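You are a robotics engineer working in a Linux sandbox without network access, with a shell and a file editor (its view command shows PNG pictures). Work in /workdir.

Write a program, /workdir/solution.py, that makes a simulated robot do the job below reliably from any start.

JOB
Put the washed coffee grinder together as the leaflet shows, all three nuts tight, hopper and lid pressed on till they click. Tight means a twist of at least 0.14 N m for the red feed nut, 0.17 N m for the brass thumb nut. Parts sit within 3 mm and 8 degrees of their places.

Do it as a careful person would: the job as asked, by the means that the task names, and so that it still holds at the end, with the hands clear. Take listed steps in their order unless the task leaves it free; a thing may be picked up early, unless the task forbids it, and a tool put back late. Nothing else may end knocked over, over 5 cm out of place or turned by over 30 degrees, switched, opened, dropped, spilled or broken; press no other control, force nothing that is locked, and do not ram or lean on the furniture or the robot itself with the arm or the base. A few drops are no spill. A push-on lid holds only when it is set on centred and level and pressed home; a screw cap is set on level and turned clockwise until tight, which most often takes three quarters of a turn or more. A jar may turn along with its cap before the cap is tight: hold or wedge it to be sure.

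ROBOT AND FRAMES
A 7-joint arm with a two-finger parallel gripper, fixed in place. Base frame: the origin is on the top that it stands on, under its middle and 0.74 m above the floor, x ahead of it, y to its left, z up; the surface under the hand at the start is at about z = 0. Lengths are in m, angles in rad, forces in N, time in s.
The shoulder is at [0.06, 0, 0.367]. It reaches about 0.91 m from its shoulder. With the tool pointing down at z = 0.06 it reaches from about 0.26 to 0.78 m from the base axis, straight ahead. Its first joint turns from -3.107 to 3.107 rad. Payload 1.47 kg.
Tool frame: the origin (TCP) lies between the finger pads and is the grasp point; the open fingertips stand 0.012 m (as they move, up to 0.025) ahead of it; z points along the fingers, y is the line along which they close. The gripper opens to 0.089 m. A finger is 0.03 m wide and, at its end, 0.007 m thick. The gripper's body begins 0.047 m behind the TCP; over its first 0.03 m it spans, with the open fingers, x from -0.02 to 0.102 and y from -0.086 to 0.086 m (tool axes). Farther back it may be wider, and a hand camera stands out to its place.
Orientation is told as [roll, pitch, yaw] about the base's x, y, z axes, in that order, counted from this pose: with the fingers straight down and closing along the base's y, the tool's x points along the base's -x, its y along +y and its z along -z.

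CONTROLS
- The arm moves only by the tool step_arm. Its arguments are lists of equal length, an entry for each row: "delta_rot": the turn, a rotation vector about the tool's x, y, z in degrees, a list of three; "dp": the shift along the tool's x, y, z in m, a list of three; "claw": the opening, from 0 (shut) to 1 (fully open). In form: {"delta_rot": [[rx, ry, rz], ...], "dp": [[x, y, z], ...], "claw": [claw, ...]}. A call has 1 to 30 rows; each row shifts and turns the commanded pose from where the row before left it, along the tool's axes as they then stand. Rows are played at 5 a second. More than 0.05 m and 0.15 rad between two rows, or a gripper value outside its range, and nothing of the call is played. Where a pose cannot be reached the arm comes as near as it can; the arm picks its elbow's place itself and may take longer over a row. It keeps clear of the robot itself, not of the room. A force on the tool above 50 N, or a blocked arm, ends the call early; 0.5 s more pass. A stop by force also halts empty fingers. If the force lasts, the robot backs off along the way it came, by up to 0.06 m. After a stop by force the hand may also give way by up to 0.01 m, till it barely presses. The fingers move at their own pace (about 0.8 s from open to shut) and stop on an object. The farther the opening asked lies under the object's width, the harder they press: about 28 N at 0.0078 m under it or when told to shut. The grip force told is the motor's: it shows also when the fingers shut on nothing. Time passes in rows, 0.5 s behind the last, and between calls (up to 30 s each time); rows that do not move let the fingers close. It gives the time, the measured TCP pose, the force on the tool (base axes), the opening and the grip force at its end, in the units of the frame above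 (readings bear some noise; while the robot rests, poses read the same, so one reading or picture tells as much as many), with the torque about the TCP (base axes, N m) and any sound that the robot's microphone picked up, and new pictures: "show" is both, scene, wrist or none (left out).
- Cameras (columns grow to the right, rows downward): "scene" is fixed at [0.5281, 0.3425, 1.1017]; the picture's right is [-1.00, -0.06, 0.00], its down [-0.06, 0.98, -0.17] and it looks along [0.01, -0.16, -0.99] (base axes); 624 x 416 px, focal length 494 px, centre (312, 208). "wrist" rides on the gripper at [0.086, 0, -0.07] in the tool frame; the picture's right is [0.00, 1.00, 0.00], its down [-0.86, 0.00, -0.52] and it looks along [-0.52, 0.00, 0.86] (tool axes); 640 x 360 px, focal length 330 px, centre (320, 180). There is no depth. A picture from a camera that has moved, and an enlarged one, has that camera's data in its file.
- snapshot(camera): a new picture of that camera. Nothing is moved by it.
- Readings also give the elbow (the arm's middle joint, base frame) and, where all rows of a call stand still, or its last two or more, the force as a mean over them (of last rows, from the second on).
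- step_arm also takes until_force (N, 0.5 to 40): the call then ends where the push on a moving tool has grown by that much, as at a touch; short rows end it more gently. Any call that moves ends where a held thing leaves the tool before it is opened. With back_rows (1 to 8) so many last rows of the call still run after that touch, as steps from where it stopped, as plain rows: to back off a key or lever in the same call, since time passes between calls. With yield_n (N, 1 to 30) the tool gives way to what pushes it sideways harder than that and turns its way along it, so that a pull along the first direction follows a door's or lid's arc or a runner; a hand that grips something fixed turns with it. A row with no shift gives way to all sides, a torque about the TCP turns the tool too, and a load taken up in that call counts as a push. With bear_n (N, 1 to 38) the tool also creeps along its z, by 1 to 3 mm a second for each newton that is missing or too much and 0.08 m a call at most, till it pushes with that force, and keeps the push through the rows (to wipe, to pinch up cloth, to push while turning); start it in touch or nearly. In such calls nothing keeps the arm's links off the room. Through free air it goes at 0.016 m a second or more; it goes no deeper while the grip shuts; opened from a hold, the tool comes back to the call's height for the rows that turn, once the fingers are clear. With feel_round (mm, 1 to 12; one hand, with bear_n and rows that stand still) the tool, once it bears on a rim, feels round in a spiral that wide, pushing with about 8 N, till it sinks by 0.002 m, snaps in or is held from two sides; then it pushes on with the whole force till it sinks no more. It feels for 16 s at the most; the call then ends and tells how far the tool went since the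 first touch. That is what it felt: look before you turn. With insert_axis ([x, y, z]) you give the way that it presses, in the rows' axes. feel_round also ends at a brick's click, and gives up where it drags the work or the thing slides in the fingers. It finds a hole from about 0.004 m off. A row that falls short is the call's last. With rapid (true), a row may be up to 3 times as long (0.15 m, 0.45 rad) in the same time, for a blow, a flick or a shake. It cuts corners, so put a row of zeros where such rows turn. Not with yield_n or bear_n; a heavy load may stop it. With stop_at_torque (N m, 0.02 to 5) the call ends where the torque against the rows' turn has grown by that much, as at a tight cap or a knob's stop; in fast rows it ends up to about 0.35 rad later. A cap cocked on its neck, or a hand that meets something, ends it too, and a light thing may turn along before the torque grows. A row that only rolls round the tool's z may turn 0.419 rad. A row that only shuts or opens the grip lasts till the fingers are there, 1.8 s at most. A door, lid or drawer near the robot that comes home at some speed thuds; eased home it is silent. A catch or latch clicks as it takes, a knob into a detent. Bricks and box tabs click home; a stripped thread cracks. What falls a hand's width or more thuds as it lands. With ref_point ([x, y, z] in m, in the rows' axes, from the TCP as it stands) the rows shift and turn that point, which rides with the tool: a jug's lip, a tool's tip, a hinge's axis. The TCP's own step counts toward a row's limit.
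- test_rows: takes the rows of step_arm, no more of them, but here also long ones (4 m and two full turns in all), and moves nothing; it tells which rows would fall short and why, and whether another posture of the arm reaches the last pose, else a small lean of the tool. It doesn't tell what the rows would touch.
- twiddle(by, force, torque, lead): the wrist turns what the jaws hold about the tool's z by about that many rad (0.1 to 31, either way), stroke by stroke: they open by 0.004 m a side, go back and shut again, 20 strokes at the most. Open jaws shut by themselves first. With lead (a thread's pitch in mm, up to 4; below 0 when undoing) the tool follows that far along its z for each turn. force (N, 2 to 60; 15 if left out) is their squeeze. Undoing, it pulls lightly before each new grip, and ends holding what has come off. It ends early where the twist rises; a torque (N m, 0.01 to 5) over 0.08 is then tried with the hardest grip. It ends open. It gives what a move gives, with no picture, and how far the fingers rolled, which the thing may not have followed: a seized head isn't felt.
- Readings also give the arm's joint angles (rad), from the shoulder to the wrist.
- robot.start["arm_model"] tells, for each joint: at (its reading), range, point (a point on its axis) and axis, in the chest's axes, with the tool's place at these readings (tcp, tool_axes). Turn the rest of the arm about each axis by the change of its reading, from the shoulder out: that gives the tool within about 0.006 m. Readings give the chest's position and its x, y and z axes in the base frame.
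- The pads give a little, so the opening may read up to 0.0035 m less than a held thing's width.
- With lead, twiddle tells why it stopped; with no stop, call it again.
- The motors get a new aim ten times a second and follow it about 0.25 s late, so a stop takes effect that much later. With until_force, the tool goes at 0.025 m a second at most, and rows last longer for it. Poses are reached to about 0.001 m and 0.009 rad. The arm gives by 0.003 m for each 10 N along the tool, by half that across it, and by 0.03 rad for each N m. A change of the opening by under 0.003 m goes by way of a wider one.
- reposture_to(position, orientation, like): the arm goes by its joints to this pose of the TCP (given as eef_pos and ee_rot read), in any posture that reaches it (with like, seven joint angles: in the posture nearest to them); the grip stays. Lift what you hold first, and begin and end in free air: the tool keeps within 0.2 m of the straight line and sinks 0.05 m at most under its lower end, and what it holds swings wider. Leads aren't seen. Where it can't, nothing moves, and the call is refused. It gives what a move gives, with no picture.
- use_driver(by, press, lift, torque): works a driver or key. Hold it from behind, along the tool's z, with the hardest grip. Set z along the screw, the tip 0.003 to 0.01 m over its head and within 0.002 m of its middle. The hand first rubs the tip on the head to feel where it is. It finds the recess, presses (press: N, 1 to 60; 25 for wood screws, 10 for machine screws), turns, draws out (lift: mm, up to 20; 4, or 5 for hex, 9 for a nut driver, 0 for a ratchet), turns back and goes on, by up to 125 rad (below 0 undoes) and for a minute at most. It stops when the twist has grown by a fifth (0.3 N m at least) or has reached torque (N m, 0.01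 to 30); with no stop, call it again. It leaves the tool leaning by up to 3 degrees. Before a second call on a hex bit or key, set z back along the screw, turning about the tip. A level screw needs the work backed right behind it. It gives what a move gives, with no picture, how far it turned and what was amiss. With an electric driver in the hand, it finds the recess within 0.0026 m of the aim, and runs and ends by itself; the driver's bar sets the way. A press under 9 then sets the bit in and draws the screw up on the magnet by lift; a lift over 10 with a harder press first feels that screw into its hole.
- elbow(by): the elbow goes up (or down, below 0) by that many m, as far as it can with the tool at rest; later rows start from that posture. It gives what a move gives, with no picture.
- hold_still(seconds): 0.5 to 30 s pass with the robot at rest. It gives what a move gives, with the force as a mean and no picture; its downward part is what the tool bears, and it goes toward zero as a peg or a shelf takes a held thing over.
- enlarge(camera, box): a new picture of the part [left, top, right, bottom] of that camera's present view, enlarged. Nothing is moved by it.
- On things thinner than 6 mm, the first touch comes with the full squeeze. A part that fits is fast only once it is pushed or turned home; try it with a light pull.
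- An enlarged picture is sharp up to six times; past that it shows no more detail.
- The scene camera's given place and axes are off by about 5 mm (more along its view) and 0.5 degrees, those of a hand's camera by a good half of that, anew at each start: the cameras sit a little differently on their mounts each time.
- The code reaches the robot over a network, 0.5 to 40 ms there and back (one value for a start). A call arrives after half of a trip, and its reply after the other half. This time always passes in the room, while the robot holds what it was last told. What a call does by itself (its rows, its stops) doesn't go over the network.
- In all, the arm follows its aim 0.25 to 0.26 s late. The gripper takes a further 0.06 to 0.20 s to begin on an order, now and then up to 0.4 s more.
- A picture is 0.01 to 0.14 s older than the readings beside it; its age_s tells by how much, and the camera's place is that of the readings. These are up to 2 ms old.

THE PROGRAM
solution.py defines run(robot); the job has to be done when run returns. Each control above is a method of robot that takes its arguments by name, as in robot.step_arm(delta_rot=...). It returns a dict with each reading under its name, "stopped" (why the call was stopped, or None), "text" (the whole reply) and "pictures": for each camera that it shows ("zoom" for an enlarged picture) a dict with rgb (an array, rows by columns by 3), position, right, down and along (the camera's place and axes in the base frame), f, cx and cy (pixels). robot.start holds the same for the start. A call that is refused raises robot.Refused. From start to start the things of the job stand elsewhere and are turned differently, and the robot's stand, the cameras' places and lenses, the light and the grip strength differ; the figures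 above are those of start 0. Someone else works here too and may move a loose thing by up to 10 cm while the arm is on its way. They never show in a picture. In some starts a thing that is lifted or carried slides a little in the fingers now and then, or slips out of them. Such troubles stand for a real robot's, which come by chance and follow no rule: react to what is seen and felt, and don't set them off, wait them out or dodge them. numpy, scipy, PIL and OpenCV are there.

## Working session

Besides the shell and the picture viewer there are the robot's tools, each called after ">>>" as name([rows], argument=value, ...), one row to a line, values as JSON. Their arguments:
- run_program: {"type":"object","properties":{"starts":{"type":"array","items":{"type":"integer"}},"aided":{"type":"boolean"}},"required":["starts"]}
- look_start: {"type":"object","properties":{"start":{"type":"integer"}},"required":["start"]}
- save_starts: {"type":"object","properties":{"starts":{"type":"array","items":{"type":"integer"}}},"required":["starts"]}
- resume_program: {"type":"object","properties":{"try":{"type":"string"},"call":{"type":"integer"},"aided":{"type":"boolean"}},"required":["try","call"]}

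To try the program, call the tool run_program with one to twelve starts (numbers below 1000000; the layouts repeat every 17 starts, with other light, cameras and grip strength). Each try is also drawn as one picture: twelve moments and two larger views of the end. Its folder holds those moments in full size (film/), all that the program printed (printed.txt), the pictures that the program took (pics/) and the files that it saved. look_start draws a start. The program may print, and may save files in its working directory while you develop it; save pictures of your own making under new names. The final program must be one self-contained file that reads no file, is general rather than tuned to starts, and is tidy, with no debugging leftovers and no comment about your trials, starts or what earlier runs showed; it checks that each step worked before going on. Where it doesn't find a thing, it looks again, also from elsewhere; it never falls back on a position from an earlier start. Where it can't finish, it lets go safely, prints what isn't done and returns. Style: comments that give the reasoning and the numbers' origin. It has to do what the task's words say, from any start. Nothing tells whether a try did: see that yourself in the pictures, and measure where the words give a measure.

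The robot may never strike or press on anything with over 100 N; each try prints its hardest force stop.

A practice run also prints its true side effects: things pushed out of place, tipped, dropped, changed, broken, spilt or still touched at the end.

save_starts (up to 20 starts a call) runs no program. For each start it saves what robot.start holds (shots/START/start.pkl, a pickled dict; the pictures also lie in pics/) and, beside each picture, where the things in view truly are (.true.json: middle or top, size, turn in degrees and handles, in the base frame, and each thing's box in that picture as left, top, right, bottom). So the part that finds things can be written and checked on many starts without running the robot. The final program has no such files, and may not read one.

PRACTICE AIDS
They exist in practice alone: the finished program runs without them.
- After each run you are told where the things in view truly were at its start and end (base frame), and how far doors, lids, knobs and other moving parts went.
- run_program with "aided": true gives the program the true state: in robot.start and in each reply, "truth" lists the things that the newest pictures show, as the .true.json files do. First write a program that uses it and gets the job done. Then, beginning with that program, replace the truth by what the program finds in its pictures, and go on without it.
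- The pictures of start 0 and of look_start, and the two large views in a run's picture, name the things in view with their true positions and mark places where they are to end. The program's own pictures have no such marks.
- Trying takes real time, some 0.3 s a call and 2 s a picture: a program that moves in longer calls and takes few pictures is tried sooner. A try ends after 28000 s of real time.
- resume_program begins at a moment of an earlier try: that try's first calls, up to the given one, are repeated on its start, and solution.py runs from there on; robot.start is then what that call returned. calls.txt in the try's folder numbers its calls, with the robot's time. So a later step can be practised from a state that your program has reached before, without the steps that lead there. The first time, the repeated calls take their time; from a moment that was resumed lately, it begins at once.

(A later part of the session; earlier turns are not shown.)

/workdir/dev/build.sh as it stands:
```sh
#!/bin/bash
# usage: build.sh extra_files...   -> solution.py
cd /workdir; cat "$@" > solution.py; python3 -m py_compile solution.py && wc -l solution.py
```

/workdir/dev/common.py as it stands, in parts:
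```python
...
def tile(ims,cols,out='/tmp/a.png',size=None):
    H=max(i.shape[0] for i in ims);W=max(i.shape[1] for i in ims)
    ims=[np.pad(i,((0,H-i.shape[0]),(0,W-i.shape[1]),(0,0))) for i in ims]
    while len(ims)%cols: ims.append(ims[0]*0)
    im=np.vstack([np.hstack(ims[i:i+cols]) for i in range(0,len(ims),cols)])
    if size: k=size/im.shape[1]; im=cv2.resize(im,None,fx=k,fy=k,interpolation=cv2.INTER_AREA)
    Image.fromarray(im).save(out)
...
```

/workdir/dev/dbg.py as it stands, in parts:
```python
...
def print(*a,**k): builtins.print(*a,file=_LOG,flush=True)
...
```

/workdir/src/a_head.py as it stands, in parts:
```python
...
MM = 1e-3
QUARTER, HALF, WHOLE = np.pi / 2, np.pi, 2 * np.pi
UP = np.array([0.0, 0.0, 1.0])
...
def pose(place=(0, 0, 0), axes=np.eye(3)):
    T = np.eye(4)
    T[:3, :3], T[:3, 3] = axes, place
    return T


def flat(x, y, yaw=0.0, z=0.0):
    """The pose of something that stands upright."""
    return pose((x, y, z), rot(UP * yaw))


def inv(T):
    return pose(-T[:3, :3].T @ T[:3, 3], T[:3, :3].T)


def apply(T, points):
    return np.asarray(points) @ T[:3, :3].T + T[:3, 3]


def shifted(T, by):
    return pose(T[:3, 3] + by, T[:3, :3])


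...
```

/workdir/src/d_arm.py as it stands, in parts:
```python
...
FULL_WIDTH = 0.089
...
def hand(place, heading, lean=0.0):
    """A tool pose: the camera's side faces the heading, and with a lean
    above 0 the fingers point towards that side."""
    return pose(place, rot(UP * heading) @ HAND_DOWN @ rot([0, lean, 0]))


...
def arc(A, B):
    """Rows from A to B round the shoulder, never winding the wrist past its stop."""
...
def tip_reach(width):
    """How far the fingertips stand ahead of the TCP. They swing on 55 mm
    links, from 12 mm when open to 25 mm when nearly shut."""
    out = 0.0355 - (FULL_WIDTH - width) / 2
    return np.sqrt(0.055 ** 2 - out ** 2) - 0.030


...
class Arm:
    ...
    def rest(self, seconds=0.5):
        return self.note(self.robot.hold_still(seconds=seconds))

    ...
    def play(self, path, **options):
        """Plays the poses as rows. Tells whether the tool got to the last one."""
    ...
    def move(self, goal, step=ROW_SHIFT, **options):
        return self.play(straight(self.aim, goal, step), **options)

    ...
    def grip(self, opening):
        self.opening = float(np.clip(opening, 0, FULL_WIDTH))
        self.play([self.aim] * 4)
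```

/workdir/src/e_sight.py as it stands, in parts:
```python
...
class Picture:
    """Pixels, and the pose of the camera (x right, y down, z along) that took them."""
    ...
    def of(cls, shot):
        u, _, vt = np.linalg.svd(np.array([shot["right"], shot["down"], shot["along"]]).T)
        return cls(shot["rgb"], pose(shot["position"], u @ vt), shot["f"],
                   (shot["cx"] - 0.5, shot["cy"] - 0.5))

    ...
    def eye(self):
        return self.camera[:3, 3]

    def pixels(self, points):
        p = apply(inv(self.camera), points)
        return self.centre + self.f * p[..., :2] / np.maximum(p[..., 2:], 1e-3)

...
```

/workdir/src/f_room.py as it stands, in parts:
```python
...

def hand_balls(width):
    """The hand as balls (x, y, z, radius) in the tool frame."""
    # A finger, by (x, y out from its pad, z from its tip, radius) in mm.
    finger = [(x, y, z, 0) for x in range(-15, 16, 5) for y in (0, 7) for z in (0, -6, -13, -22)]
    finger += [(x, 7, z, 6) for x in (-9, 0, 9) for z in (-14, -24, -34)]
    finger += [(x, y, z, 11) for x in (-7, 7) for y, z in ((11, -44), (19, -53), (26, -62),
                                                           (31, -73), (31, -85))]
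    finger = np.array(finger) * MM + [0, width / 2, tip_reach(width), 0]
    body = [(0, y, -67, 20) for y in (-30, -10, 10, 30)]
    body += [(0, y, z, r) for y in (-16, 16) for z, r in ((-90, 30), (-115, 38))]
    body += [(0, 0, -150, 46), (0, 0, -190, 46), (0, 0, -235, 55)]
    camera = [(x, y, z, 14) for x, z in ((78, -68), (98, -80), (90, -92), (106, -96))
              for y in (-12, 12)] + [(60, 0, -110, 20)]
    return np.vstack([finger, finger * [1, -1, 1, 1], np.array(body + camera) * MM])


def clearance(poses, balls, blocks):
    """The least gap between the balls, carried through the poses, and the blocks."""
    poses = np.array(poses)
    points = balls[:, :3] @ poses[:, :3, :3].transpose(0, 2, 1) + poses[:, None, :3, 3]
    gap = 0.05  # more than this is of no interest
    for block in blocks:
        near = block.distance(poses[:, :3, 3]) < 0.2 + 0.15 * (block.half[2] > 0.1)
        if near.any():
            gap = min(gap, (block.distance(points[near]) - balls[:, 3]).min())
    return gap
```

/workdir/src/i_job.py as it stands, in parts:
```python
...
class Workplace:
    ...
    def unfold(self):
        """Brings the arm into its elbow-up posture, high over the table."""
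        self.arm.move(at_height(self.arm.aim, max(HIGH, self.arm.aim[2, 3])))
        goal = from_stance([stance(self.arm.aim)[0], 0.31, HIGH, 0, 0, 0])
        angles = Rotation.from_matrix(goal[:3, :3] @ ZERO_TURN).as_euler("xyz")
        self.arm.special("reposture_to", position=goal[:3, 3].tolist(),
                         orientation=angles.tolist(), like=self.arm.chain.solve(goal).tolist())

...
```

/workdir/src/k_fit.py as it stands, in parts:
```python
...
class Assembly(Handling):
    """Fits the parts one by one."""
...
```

```bash
cd /workdir; cat > dev/x_hand.py <<'E'
def run(robot):
    j=Assembly(robot); a=j.arm; j.unfold(); out=[]
    cam=Picture.of(robot.start['pictures']['scene'])
    g0=hand((.66,cam.eye[1]*.7,.58),0.3,1.5)
    print(a.play(arc(a.aim,g0)),a.reply['stopped'])
    for w,roll in ((.089,0),(.089,QUARTER),(.037,QUARTER),(.037,0),(.037,-QUARTER),(.037,-2.6)):
        print(a.move(g0@flat(0,0,roll)),a.reply['stopped'])
        a.grip(w); a.rest()
        uv=cam.pixels(apply(a.tool,(0,0,-.08)))
        s=robot.enlarge(camera='scene',box=[max(uv[0]-165,0),max(uv[1]-120,0),min(uv[0]+165,624),min(uv[1]+120,416)])['pictures']['zoom']
        p=Picture.of(s); out.append((a.tool,a.width,p.rgb,p.camera,p.f,p.centre))
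    pickle.dump(out,open('hand.pkl','wb'))
E
dev/build.sh src/*.py dev/dbg.py dev/x_hand.py
```

```text
1589 solution.py
```

>>> run_program(starts=[12])

```text
start 12: the program ran to its end; ended at 37 s after 27 calls; force stops 0; side effects: none; picture: runs/017_start12/film.png
truly, at the start (base frame, m): grinder base middle [0.375, -0.121, 0.068], turned -48.0 degrees; grounds sweeper middle [0.268, -0.224, 0.01], turned 68.0 degrees; cone burr middle [0.666, -0.356, 0.009], turned -37.0 degrees; spacer sleeve middle [0.439, -0.01, 0.01], turned 106.0 degrees; spacer sleeve middle [0.413, 0.035, 0.01], turned 153.0 degrees; burr carrier middle [0.593, -0.178, 0.017], turned -10.0 degrees; ring burr middle [0.716, -0.255, 0.011], turned -166.0 degrees; throat plate middle [0.521, -0.311, 0.011], turned 117.0 degrees; orange scale ring middle [0.171, -0.078, 0.007], turned -157.0 degrees; grounds chute middle [0.363, 0.101, 0.016], turned -15.0 degrees; red feed nut middle [0.5, -0.115, 0.01], turned -63.0 degrees; brass thumb nut middle [0.312, 0.132, 0.008], turned 47.0 degrees; brass thumb nut middle [0.285, -0.038, 0.008], turned -45.0 degrees; bean hopper middle [0.313, 0.034, 0.034], turned 167.0 degrees; grinder lid middle [0.169, 0.167, 0.013], turned 157.0 degrees
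truly, at the end (base frame, m): grinder base middle [0.375, -0.121, 0.068], turned -48.0 degrees; grounds sweeper middle [0.268, -0.224, 0.01], turned 68.0 degrees; cone burr middle [0.666, -0.356, 0.009], turned -37.0 degrees; spacer sleeve middle [0.439, -0.01, 0.01], turned 106.0 degrees; spacer sleeve middle [0.413, 0.035, 0.01], turned 153.0 degrees; burr carrier middle [0.593, -0.178, 0.017], turned -10.0 degrees; throat plate middle [0.521, -0.311, 0.011], turned 117.0 degrees; orange scale ring middle [0.171, -0.078, 0.007], turned -157.0 degrees; grounds chute middle [0.363, 0.101, 0.016], turned -15.0 degrees; red feed nut middle [0.5, -0.115, 0.01], turned -63.0 degrees; brass thumb nut middle [0.312, 0.132, 0.008], turned 47.0 degrees; brass thumb nut middle [0.285, -0.038, 0.008], turned -45.0 degrees; bean hopper middle [0.313, 0.034, 0.034], turned 167.0 degrees; grinder lid middle [0.169, 0.167, 0.013], turned 157.0 degrees
```

```bash
cd /workdir; cat runs/017_start12/log.txt; cat > dev/t_hand.py <<'E'
exec(open('/workdir/dev/common.py').read()); exec(open('/workdir/src/f_room.py').read())
L=pickle.load(open('runs/017_start12/hand.pkl','rb')); ims=[]
off=np.array([0,0,0.]) 
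for tool,w,rgb,cam,f,c in L[:int(sys.argv[1])] if len(sys.argv)<3 else [L[int(k)] for k in sys.argv[1:]]:
    p=Picture(rgb,cam,f,c); S=1.5
    im=cv2.resize(rgb,None,fx=S,fy=S,interpolation=cv2.INTER_CUBIC); im=(255*(im/255.)**.6).astype('u1')
    B=hand_balls(w); P=apply(tool,B[:,:3]); uv=(p.pixels(P)+.5)*S; d=apply(inv(cam),P)[:,2]
    m=np.zeros(im.shape[:2],'u1')
    for u,r in zip(uv,B[:,3]*f/d*S): cv2.circle(m,(int(u[0]),int(u[1])),max(1,int(r)),1,-1)
    cs,_=cv2.findContours(m,cv2.RETR_LIST,cv2.CHAIN_APPROX_NONE); cv2.drawContours(im,cs,-1,(0,255,0),1)
    ims.append(im)
tile(ims,2,size=1800)
E
python3 dev/t_hand.py 0 1 3 2
```

```text
True None
True None
True None
True None
True None
True None
True None
```

View /tmp/a.png

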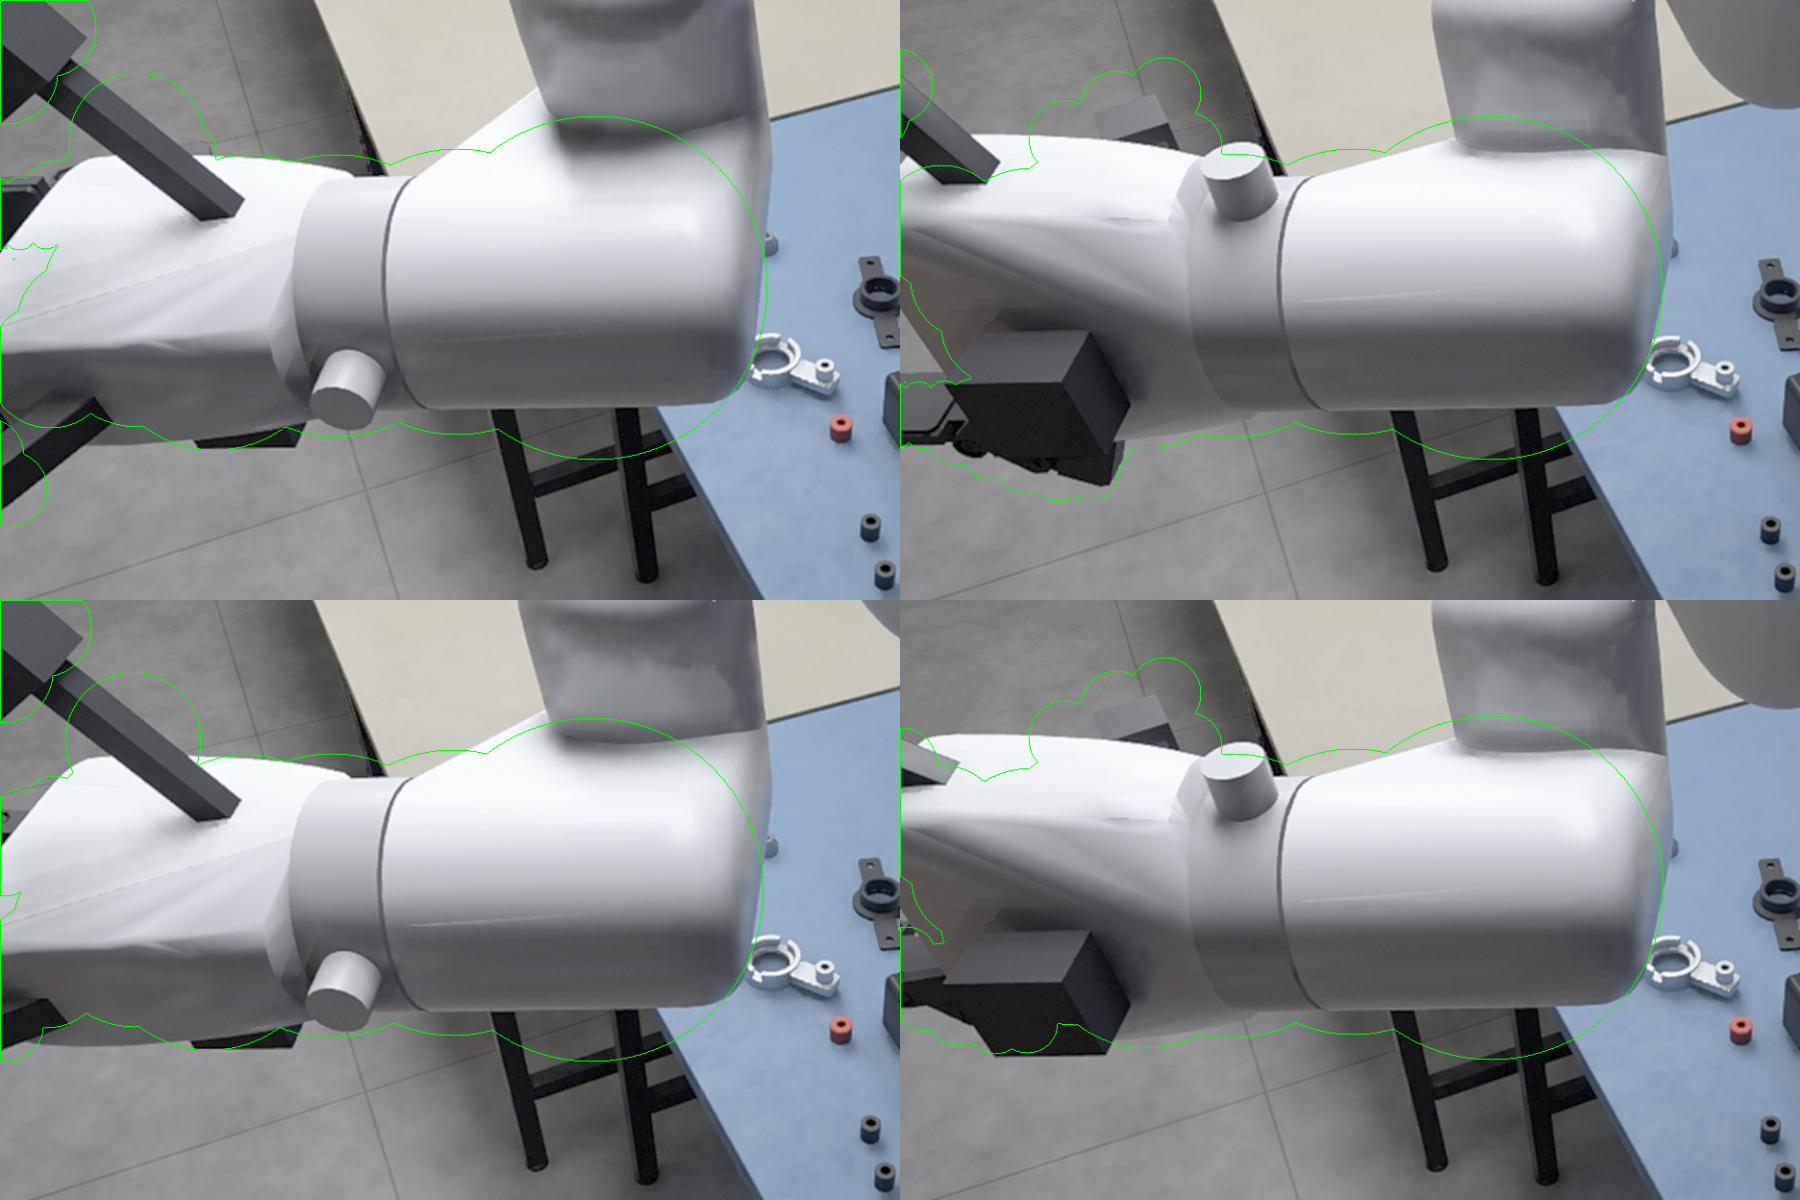

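```bash
cd /workdir; cat > dev/x_hand.py <<'E'
def run(robot):
    j=Assembly(robot); a=j.arm; j.unfold(); out=[]
    cam=Picture.of(robot.start['pictures']['scene']); r,d,al=cam.camera[:3,:3].T
    c=cam.eye+al*(cam.eye[2]-0.47)/-al[2]; print(c,cam.camera)
    z=-r; x=-al; g0=pose(c+.08*z,np.array([x,np.cross(z,x),z]).T)
    print(a.move(shifted(a.aim,UP*.1)),a.move(g0),a.reply['stopped'])
    for w,roll in ((.089,0),(.089,QUARTER),(.037,QUARTER),(.037,0),(.01,0),(.037,-QUARTER),(.037,-2.4)):
        print(a.move(g0@flat(0,0,roll)),a.reply['stopped'])
        a.grip(w); a.rest()
        uv=cam.pixels(apply(a.tool,(0,0,-.08)))
        s=robot.enlarge(camera='scene',box=[max(uv[0]-120,0),max(uv[1]-80,0),min(uv[0]+120,624),min(uv[1]+80,416)])['pictures']['zoom']
        p=Picture.of(s); out.append((a.tool,a.width,p.rgb,p.camera,p.f,p.centre))
    pickle.dump(out,open('hand.pkl','wb'))
E
dev/build.sh src/*.py dev/dbg.py dev/x_hand.py
```

```text
1590 solution.py
```

>>> run_program(starts=[0])

```text
start 0: the program ran to its end; ended at 40 s after 32 calls; force stops 0; side effects: none; picture: runs/018_start0/film.png
truly, at the start (base frame, m): grinder base middle [0.371, 0.076, 0.068], turned 91.0 degrees; grounds sweeper middle [0.544, 0.2, 0.01], turned 5.0 degrees; cone burr middle [0.615, 0.178, 0.009], turned -43.0 degrees; spacer sleeve middle [0.458, 0.223, 0.01], turned -65.0 degrees; spacer sleeve middle [0.366, 0.218, 0.01], turned -15.0 degrees; burr carrier middle [0.507, 0.041, 0.017], turned 107.0 degrees; ring burr middle [0.842, 0.0, 0.011], turned 112.0 degrees; throat plate middle [0.681, 0.007, 0.011], turned 109.0 degrees; orange scale ring middle [0.444, -0.115, 0.007], turned -146.0 degrees; grounds chute middle [0.409, -0.041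, 0.016], turned 111.0 degrees; red feed nut middle [0.691, 0.17, 0.01], turned 111.0 degrees; brass thumb nut middle [0.219, 0.128, 0.008], turned -148.0 degrees; brass thumb nut middle [0.204, -0.045, 0.008], turned 1.0 degrees; bean hopper middle [0.203, 0.299, 0.034], turned -81.0 degrees; grinder lid middle [0.294, 0.217, 0.013], turned -6.0 degrees; leaflet middle [0.733, -0.214, 0.133], turned -176.0 degrees
truly, at the end (base frame, m): grinder base middle [0.371, 0.076, 0.068], turned 91.0 degrees; cone burr middle [0.615, 0.178, 0.009], turned -43.0 degrees; spacer sleeve middle [0.366, 0.218, 0.01], turned -15.0 degrees; burr carrier middle [0.507, 0.041, 0.017], turned 107.0 degrees; ring burr middle [0.842, 0.0, 0.011], turned 112.0 degrees; throat plate middle [0.681, 0.007, 0.011], turned 109.0 degrees; orange scale ring middle [0.444, -0.115, 0.007], turned -146.0 degrees; grounds chute middle [0.409, -0.041, 0.016], turned 111.0 degrees; red feed nut middle [0.691, 0.17, 0.01], turned 111.0 degrees; bean hopper middle [0.203, 0.299, 0.034], turned -81.0 degrees; grinder lid middle [0.294, 0.217, 0.013], turned -6.0 degrees
```

```bash
cd /workdir; cat runs/018_start0/log.txt; sed -i 's/017_start12/018_start0/' dev/t_hand.py; python3 dev/t_hand.py 0 1 3 2
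```

```text
[0.53 0.24 0.47] [[-1.   -0.06  0.01  0.53]
 [-0.06  0.98 -0.16  0.34]
 [-0.   -0.17 -0.99  1.1 ]
 [ 0.    0.    0.    1.  ]]
True True None
True None
True None
True None
True None
True None
True None
True None
```

View /tmp/a.png

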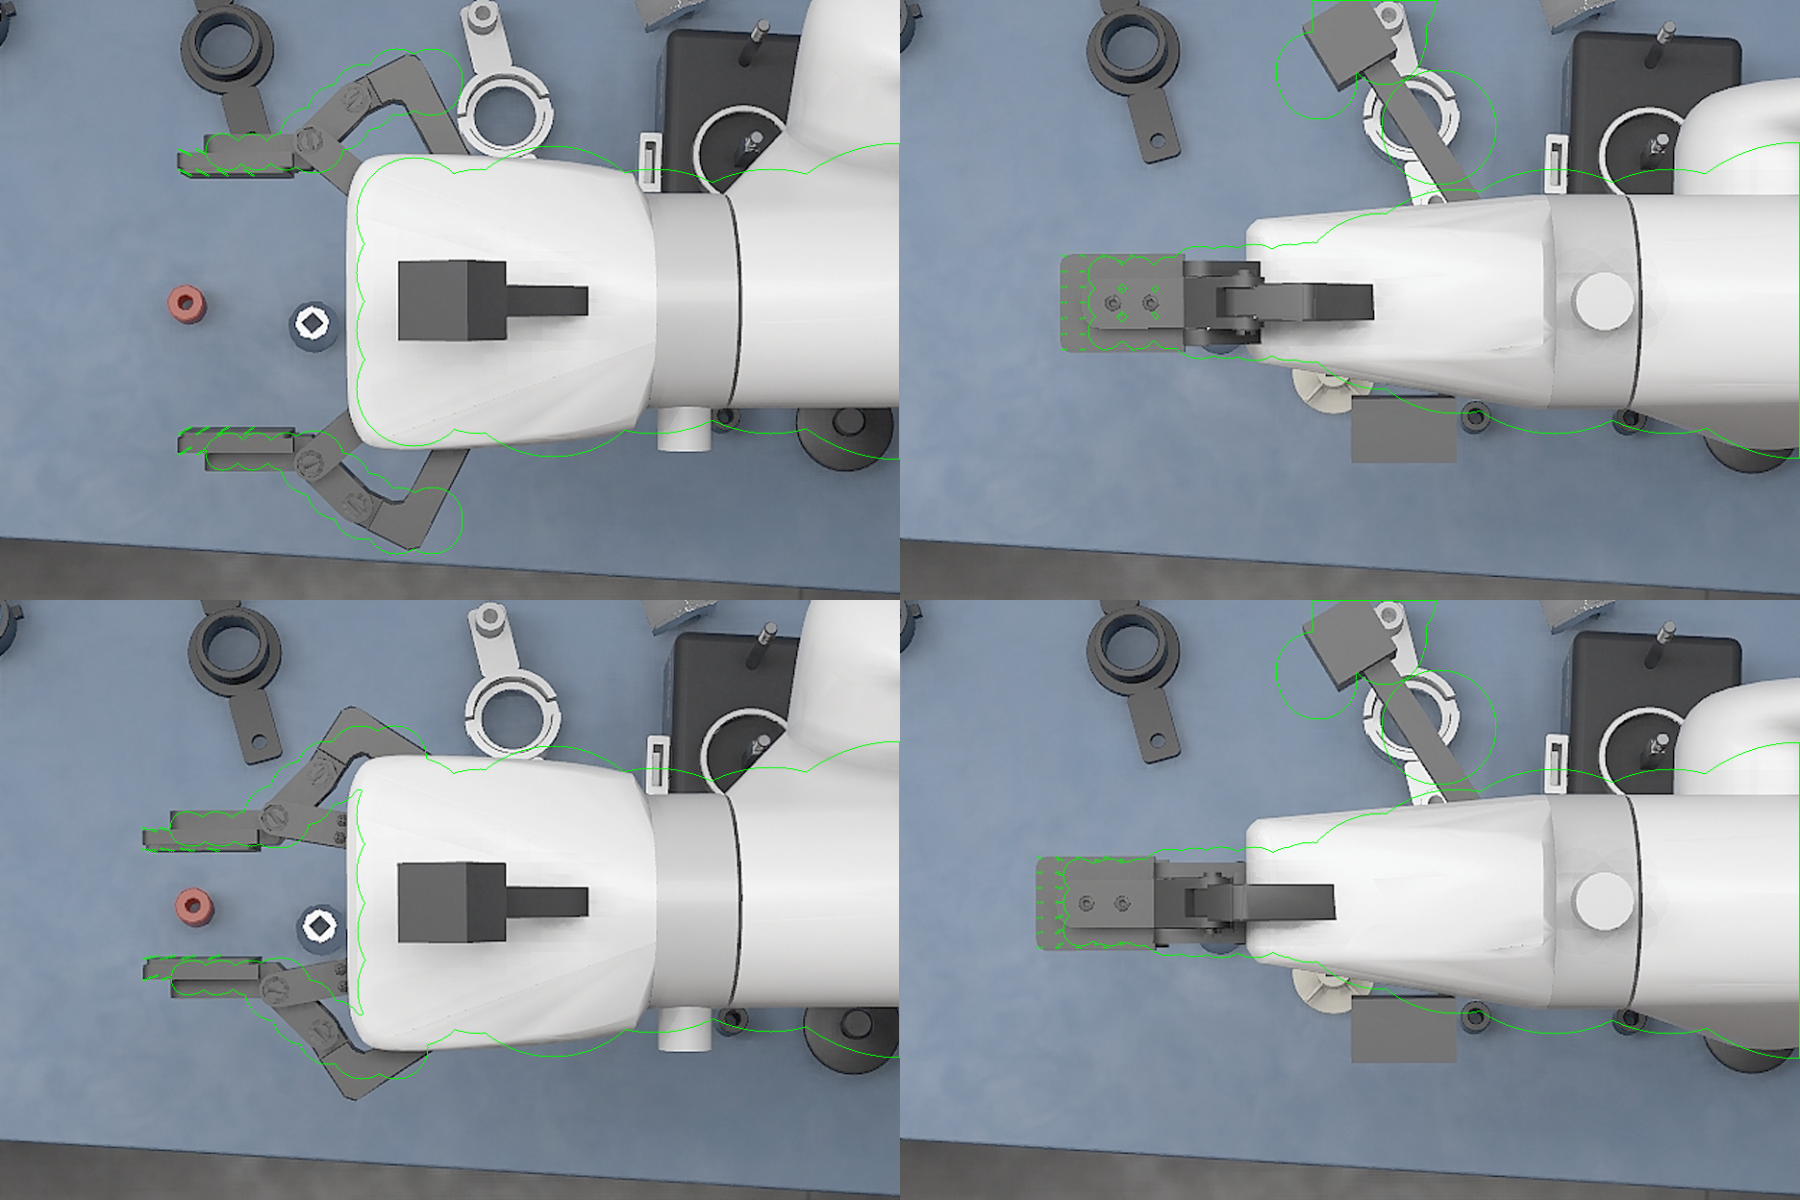

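```bash
cd /workdir; python3 - <<'E'
import re
s=open('src/f_room.py').read()
a=s.index('def hand_balls'); b=s.index('def clearance')
s=s[:a]+'''def hand_balls(width):
    """The hand as balls (x, y, z, radius) in the tool frame, from side views of it."""
    # A finger, by (x, y out from its pad, z from its tip, radius) in mm. Its
    # outer link swings from 33 mm out to 46 mm as the hand shuts.
    finger = [(x, y, z, 0) for x in range(-15, 16, 5) for y in (0, 7) for z in (0, -6, -13, -22)]
    finger += [(x, 7, z, 7) for x in (-9, 0, 9) for z in (-15, -24, -34)]
    shut = 1 - width / FULL_WIDTH
    link = np.linspace((10, -44), (33 + 13 * shut, -79 + 13 * shut), 5)
    finger += [(x, y, z, 10) for x in (-7, 7) for y, z in link]
    finger = np.array(finger) * MM + [0, width / 2, tip_reach(width), 0]
    body = [(x, y, -62, 15) for x in (-6, 13) for y in range(-36, 37, 18)]
    body += [(3, y, z, r) for y in (-24, 0, 24) for z, r in ((-85, 28), (-110, 31))]
    body += [(0, y, -135, 38) for y in (-12, 12)] + [(0, 0, -168, 54), (0, 0, -215, 55)]
    casing = [(-45, y, z, 13) for y in (-14, 0, 14) for z in (-90, -106)]  # on the hand's back
    camera = [(x, y, z, 14) for x, z in ((84, -73), (98, -78), (88, -86))
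              for y in (-5, 5)] + [(68, 0, -95, 12), (50, 0, -106, 14)]
    return np.vstack([finger, finger * [1, -1, 1, 1], np.array(body + casing + camera) * MM])


'''+s[b:]
open('src/f_room.py','w').write(s)
E
python3 dev/t_hand.py 0 1 4 6
```

```text
(no output)
```

View /tmp/a.png

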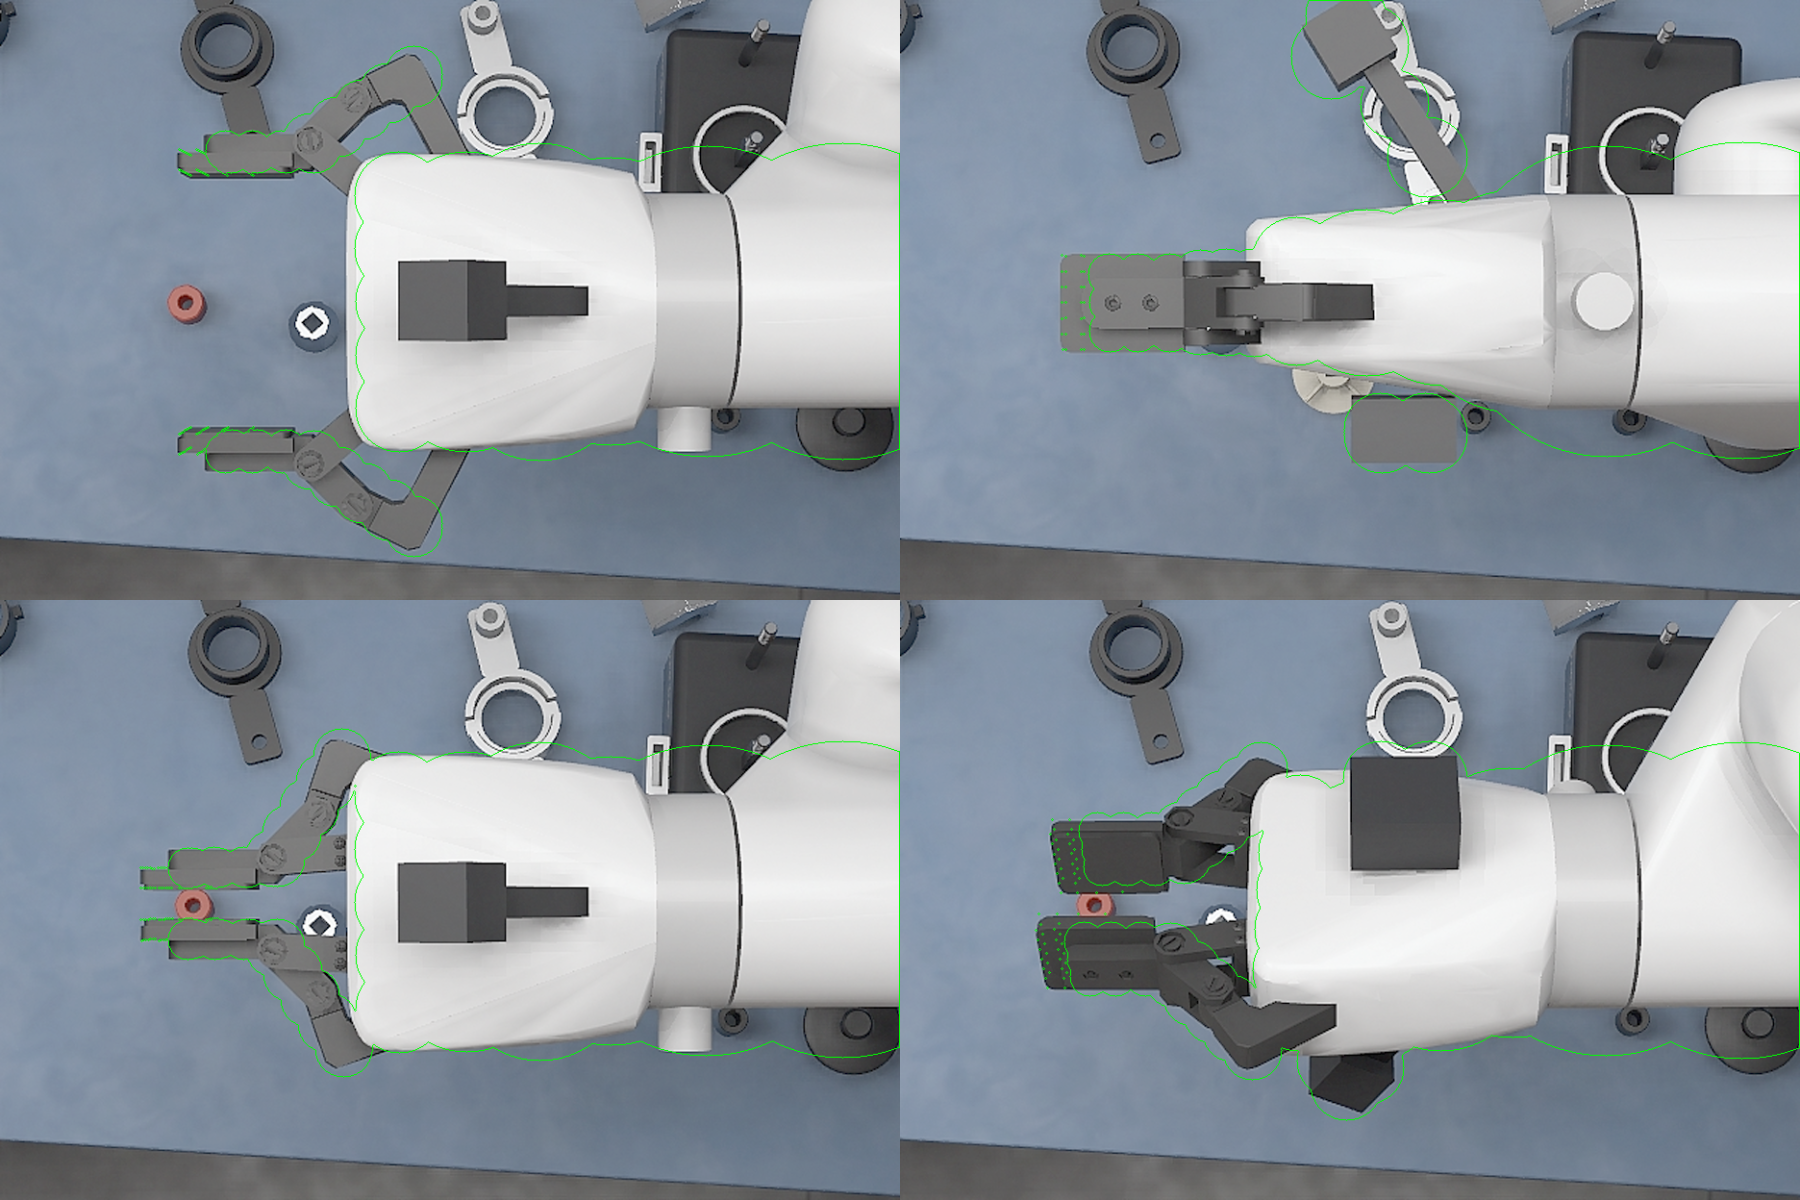

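```bash
cd /workdir; export OMP_NUM_THREADS=1; (python3 dev/t_plan.py 0 1 2 3 4 5 6 7 8 > /tmp/p1.txt 2>&1 & python3 dev/t_plan.py 9 10 11 12 13 14 15 16 > /tmp/p2.txt 2>&1; wait); cat /tmp/p1.txt /tmp/p2.txt; python3 -c "
import json; t=json.load(open('shots/12/pics/000_scene.true.json')); print(t.keys()); print(t['things'][:3])"; ls runs/015_start12/pics/*.png | xargs -n1 basename | tr '\n' ' '; grep -v "^     >" runs/015_start4/log.txt | grep "fit\|base" | cut -c1-120
```

```text
0 9s RELAY chute(r0.35 lean 0.0 tw -1.1), burr(r0.78 lean 0.4 tw 0.1), nut(r0.20 lean -0.1 tw -0.1), nut(r0.15 lean -0.3 tw 0.1)
1 8s RELAY chute(r0.15 lean -0.6 tw -1.4), burr(r0.78 lean 0.4 tw 0.1)
2 9s burr(r0.74 lean 0.2 tw 0.0), plate(r0.78 lean 0.4 tw -0.1), lid(r0.22 lean -0.1 tw -0.9)
3 11s nut(r0.79 lean 0.4 tw -0.0), burr(r0.82 lean 0.6 tw -0.1)
4 6s RELAY chute(r0.27 lean 0.0 tw 0.3), sleeve(r0.13 lean -0.4 tw 0.8)
5 11s RELAY chute(r0.27 lean 0.0 tw 1.4), sweeper(r0.73 lean 0.1 tw -0.0), nut(r0.81 lean 0.5 tw -0.0), burr(r0.77 lean 0.3 tw -0.1), nut(r0.20 lean -0.1 tw -0.7)
6 13s nut(r0.80 lean 0.4 tw -0.1), carrier(r0.77 lean 0.3 tw -0.1), plate(r0.76 lean 0.3 tw -0.1), nut(r0.20 lean -0.1 tw -0.1)
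7 13s chute(r0.22 lean -0.1 tw -1.3), burr(r0.77 lean 0.3 tw 0.0), sleeve(r0.18 lean -0.2 tw 0.0), burr(r0.82 lean 0.5 tw -0.1)
8 10s RELAY chute(r0.28 lean 0.0 tw -0.2), sleeve(r0.19 lean -0.2 tw 0.1), burr(r0.80 lean 0.5 tw 0.0)
9 7s burr(r0.77 lean 0.3 tw 0.1), ring(r0.21 lean -0.1 tw -0.1)
10 17s RELAY chute(r0.21 lean -0.1 tw -1.0), nut(r0.76 lean 0.3 tw 0.0), RELAY burr(r0.83 lean 0.7 tw 0.0), nut(r0.19 lean -0.2 tw 0.7), lid(r0.21 lean -0.1 tw -0.1)
11 16s chute(r0.15 lean -0.5 tw 0.5), RELAY sweeper(r0.83 lean 0.7 tw 0.1), carrier(r0.79 lean 0.6 tw -0.7), burr(r0.72 lean 0.1 tw 0.0)
12 15s FAIL brass thumb nut(r0.23), ring(r0.14 lean -0.5 tw 1.0), lid(r0.20 lean -0.2 tw -0.9)
13 16s nut(r0.83 lean 0.6 tw -0.0), burr(r0.83 lean 0.6 tw -0.1), hopper(r0.19 lean -0.1 tw -0.1)
14 12s sweeper(r0.74 lean 0.2 tw -0.1), nut(r0.80 lean 0.5 tw 0.1), hopper(r0.18 lean -0.2 tw -0.6), lid(r0.22 lean -0.1 tw -0.0)
15 10s RELAY chute(r0.37 lean 0.0 tw 0.7), burr(r0.75 lean 0.2 tw -0.0), burr(r0.77 lean 0.3 tw -0.1), nut(r0.21 lean -0.1 tw -0.3), lid(r0.15 lean -0.3 tw 0.1)
16 11s chute(r0.34 lean 0.4 tw -0.8), sleeve(r0.74 lean 0.2 tw -0.1), burr(r0.82 lean 0.6 tw -0.1), lid(r0.17 lean -0.2 tw -0.2)
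dict_keys(['time_s', 'things'])
[{'name': 'grinder base', 'centre': [0.375, -0.121, 0.068], 'size': [0.16, 0.113, 0.136], 'yaw': -48.0, 'tilt': 0, 'foot_top_z': [0.0, 0.136], 'box': [353, 169, 426, 260]}, {'name': 'grounds sweeper', 'centre': [0.268, -0.224, 0.01], 'size': [0.049, 0.049, 0.02], 'yaw': 68.0, 'tilt': 0, 'foot_top_z': [0.0, 0.02], 'box': [432, 201, 453, 218]}, {'name': 'cone burr', 'centre': [0.666, -0.356, 0.009], 'size': [0.031, 0.031, 0.018], 'yaw': -37.0, 'tilt': 0, 'foot_top_z': [0.0, 0.018], 'box': [300, 136, 312, 147]}]
000_scene.png 000_wrist.png 004_scene.png 005_zoom.png 006_zoom.png 007_zoom.png 008_zoom.png 009_zoom.png 013_wrist.png 017_wrist.png 021_zoom.png 024_zoom.png 028_zoom.png 032_zoom.png 036_zoom.png 040_zoom.png 045_wrist.png 047_zoom.png 062_zoom.png 074_zoom.png 079_wrist.png 081_zoom.png 093_zoom.png 105_zoom.png 110_wrist.png 112_zoom.png 126_zoom.png 138_zoom.png 143_wrist.png 145_zoom.png 158_zoom.png 180_zoom.png 184_wrist.png 186_zoom.png 198_zoom.png 224_zoom.png 228_wrist.png 230_zoom.png 239_zoom.png 253_zoom.png 258_wrist.png 260_zoom.png 272_zoom.png 284_zoom.png 288_wrist.png 290_zoom.png 301_zoom.png 312_zoom.png 316_wrist.png 318_zoom.png 329_zoom.png 351_zoom.png 355_wrist.png 357_zoom.png 369_zoom.png 408_zoom.png 412_wrist.png 414_zoom.png 420_wrist.png 422_zoom.png 428_wrist.png 430_zoom.png 437_wrist.png 439_zoom.png 445_zoom.png 448_zoom.png 451_zoom.png 455_zoom.png 459_wrist.png 461_zoom.png 464_wrist.png 467_zoom.png 471_zoom.png 474_zoom.png 478_zoom.png 482_wrist.png 484_zoom.png 493_zoom.png 509_zoom.png 513_wrist.png 515_zoom.png 525_zoom.png 541_zoom.png 543_scene.png base [339.07 -83.15  -0.  ] r[ -0.    -0.   103.97] missing []
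   fit1 fit_mount share 0.87 delta [ 0.16 -0.68  0.04] r[ 0.   -0.    0.19]
   fit2 fit_mount share 0.87 delta [ 2.7  -0.57  0.02] r[-0.   -0.    0.01]
   fit3 fit_mount share 0.89 delta [ 0.04 -0.17 -0.33] r[-0.   -0.    0.07]
   fit4 fit_mount share 0.89 delta [-0.07  0.01 -0.2 ] r[-0.  -0.   0.1]
   fit5 fit_mount share 0.90 delta [0.04 0.04 0.43] r[-0.  -0.  -0.2]
   fit6 fit_mount share 0.88 delta [0.01 0.01 0.02] r[-0.   -0.    0.07]
   fit7 fit_mount share 0.84 delta [-0.02 -0.01 -0.02] r[-0.   -0.    0.04]
base [337.44 -92.84  -0.05] r[ -0.    0.  103.8] mount [ 0.55 -4.56  3.22] r[-0.29  0.03  0.02] [1.63 9.69 0.  ]
   fit8 measure share 0.92 delta [-0.77 -1.29 -0.  ] r[ 0.   -0.    0.49]
   fit9 measure share 0.95 delta [ 0.    0.12 -0.  ] r[ 0.   -0.   -0.07]
   fit10 look_in_hand share 0.93 delta [0.01 0.06 0.28] r[0.05 0.29 0.13]
   fit11 measure share 0.94 delta [-0.05  0.   -0.  ] r[0.   0.   0.06]
   fit12 look_in_hand share 0.79 delta [-0.11 -0.02  0.58] r[ 0.13 -0.16  0.14]
   fit13 measure share 0.73 delta [-0.03  0.02  0.  ] r[-0.   0.  -0.1]
   fit14 look_in_hand share 0.77 delta [-0.15 -0.02 -0.07] r[-0.11 -0.15  0.32]
   fit15 measure share 0.93 delta [ 0.1  -0.09 -0.  ] r[ 0.  0. -0.]
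   fit16 look_in_hand share 0.83 delta [0.97 0.   0.55] r[0.   0.26 0.  ]
   fit17 measure share 0.96 delta [ 0.06 -0.07  0.  ] r[-0.  0.  0.]
   fit18 look_in_hand share 0.80 delta [ 0.42 -0.01  0.15] r[ 0.03 -0.04  0.  ]
   fit19 measure share 0.93 delta [-0.07 -0.09  0.  ] r[-0.  0.  0.]
   fit20 look_in_hand share 0.76 delta [-0.07  0.01  0.36] r[-0.07 -0.3   0.  ]
   fit21 measure share 0.80 delta [ 0.01  0.01 -0.  ] r[-0.   -0.   -0.07]
   fit22 measure share 0.79 delta [-0.01  0.03 -0.  ] r[-0.   -0.   -0.08]
   fit23 look_in_hand share 0.70 delta [-2.46 -0.08  0.29] r[ 0.04 -0.07  0.31]
   fit24 measure share 0.88 delta [0.01 0.06 0.  ] r[-0.   -0.    0.07]
   fit25 look_in_hand share 0.76 delta [0.1  0.02 0.03] r[0.1  0.24 0.24]
   fit26 measure share 0.87 delta [-0.08 -0.02  0.  ] r[0.   0.   0.02]
   fit27 look_in_hand share 0.79 delta [-1.14 -0.1   0.09] r[ 0.21  0.43 -0.11]
   fit28 measure share 1.00 delta [ 0.08 -0.01 -0.  ] r[-0. -0. -0.]
   fit29 look_in_hand share 0.96 delta [ 0.19 -0.1   0.34] r[-0.1 -0.  -0. ]
   fit30 measure share 0.92 delta [ 0.09 -0.01 -0.  ] r[ 0. -0.  0.]
   fit31 look_in_hand share 0.93 delta [-0.8  -0.06  0.56] r[-0.05  0.07  0.  ]
   fit32 measure share 0.88 delta [ 0.09  0.01 -0.  ] r[-0. -0.  0.]
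   fit33 look_in_hand share 0.83 delta [-0.32 -0.02  0.55] r[-0.01  0.34 -0.  ]
   fit34 measure share 0.95 delta [-0.03 -0.02 -0.  ] r[ 0. -0. -0.]
   fit35 look_in_hand share 0.81 delta [-0.04 -0.    0.64] r[ 0.12 -0.25  0.  ]
   fit36 measure share 0.99 delta [-0.22  0.01 -0.  ] r[ 0. -0. -0.]
   fit37 look_in_hand share 0.90 delta [-0.21 -0.04  0.35] r[ 0.01 -0.23  0.  ]
```

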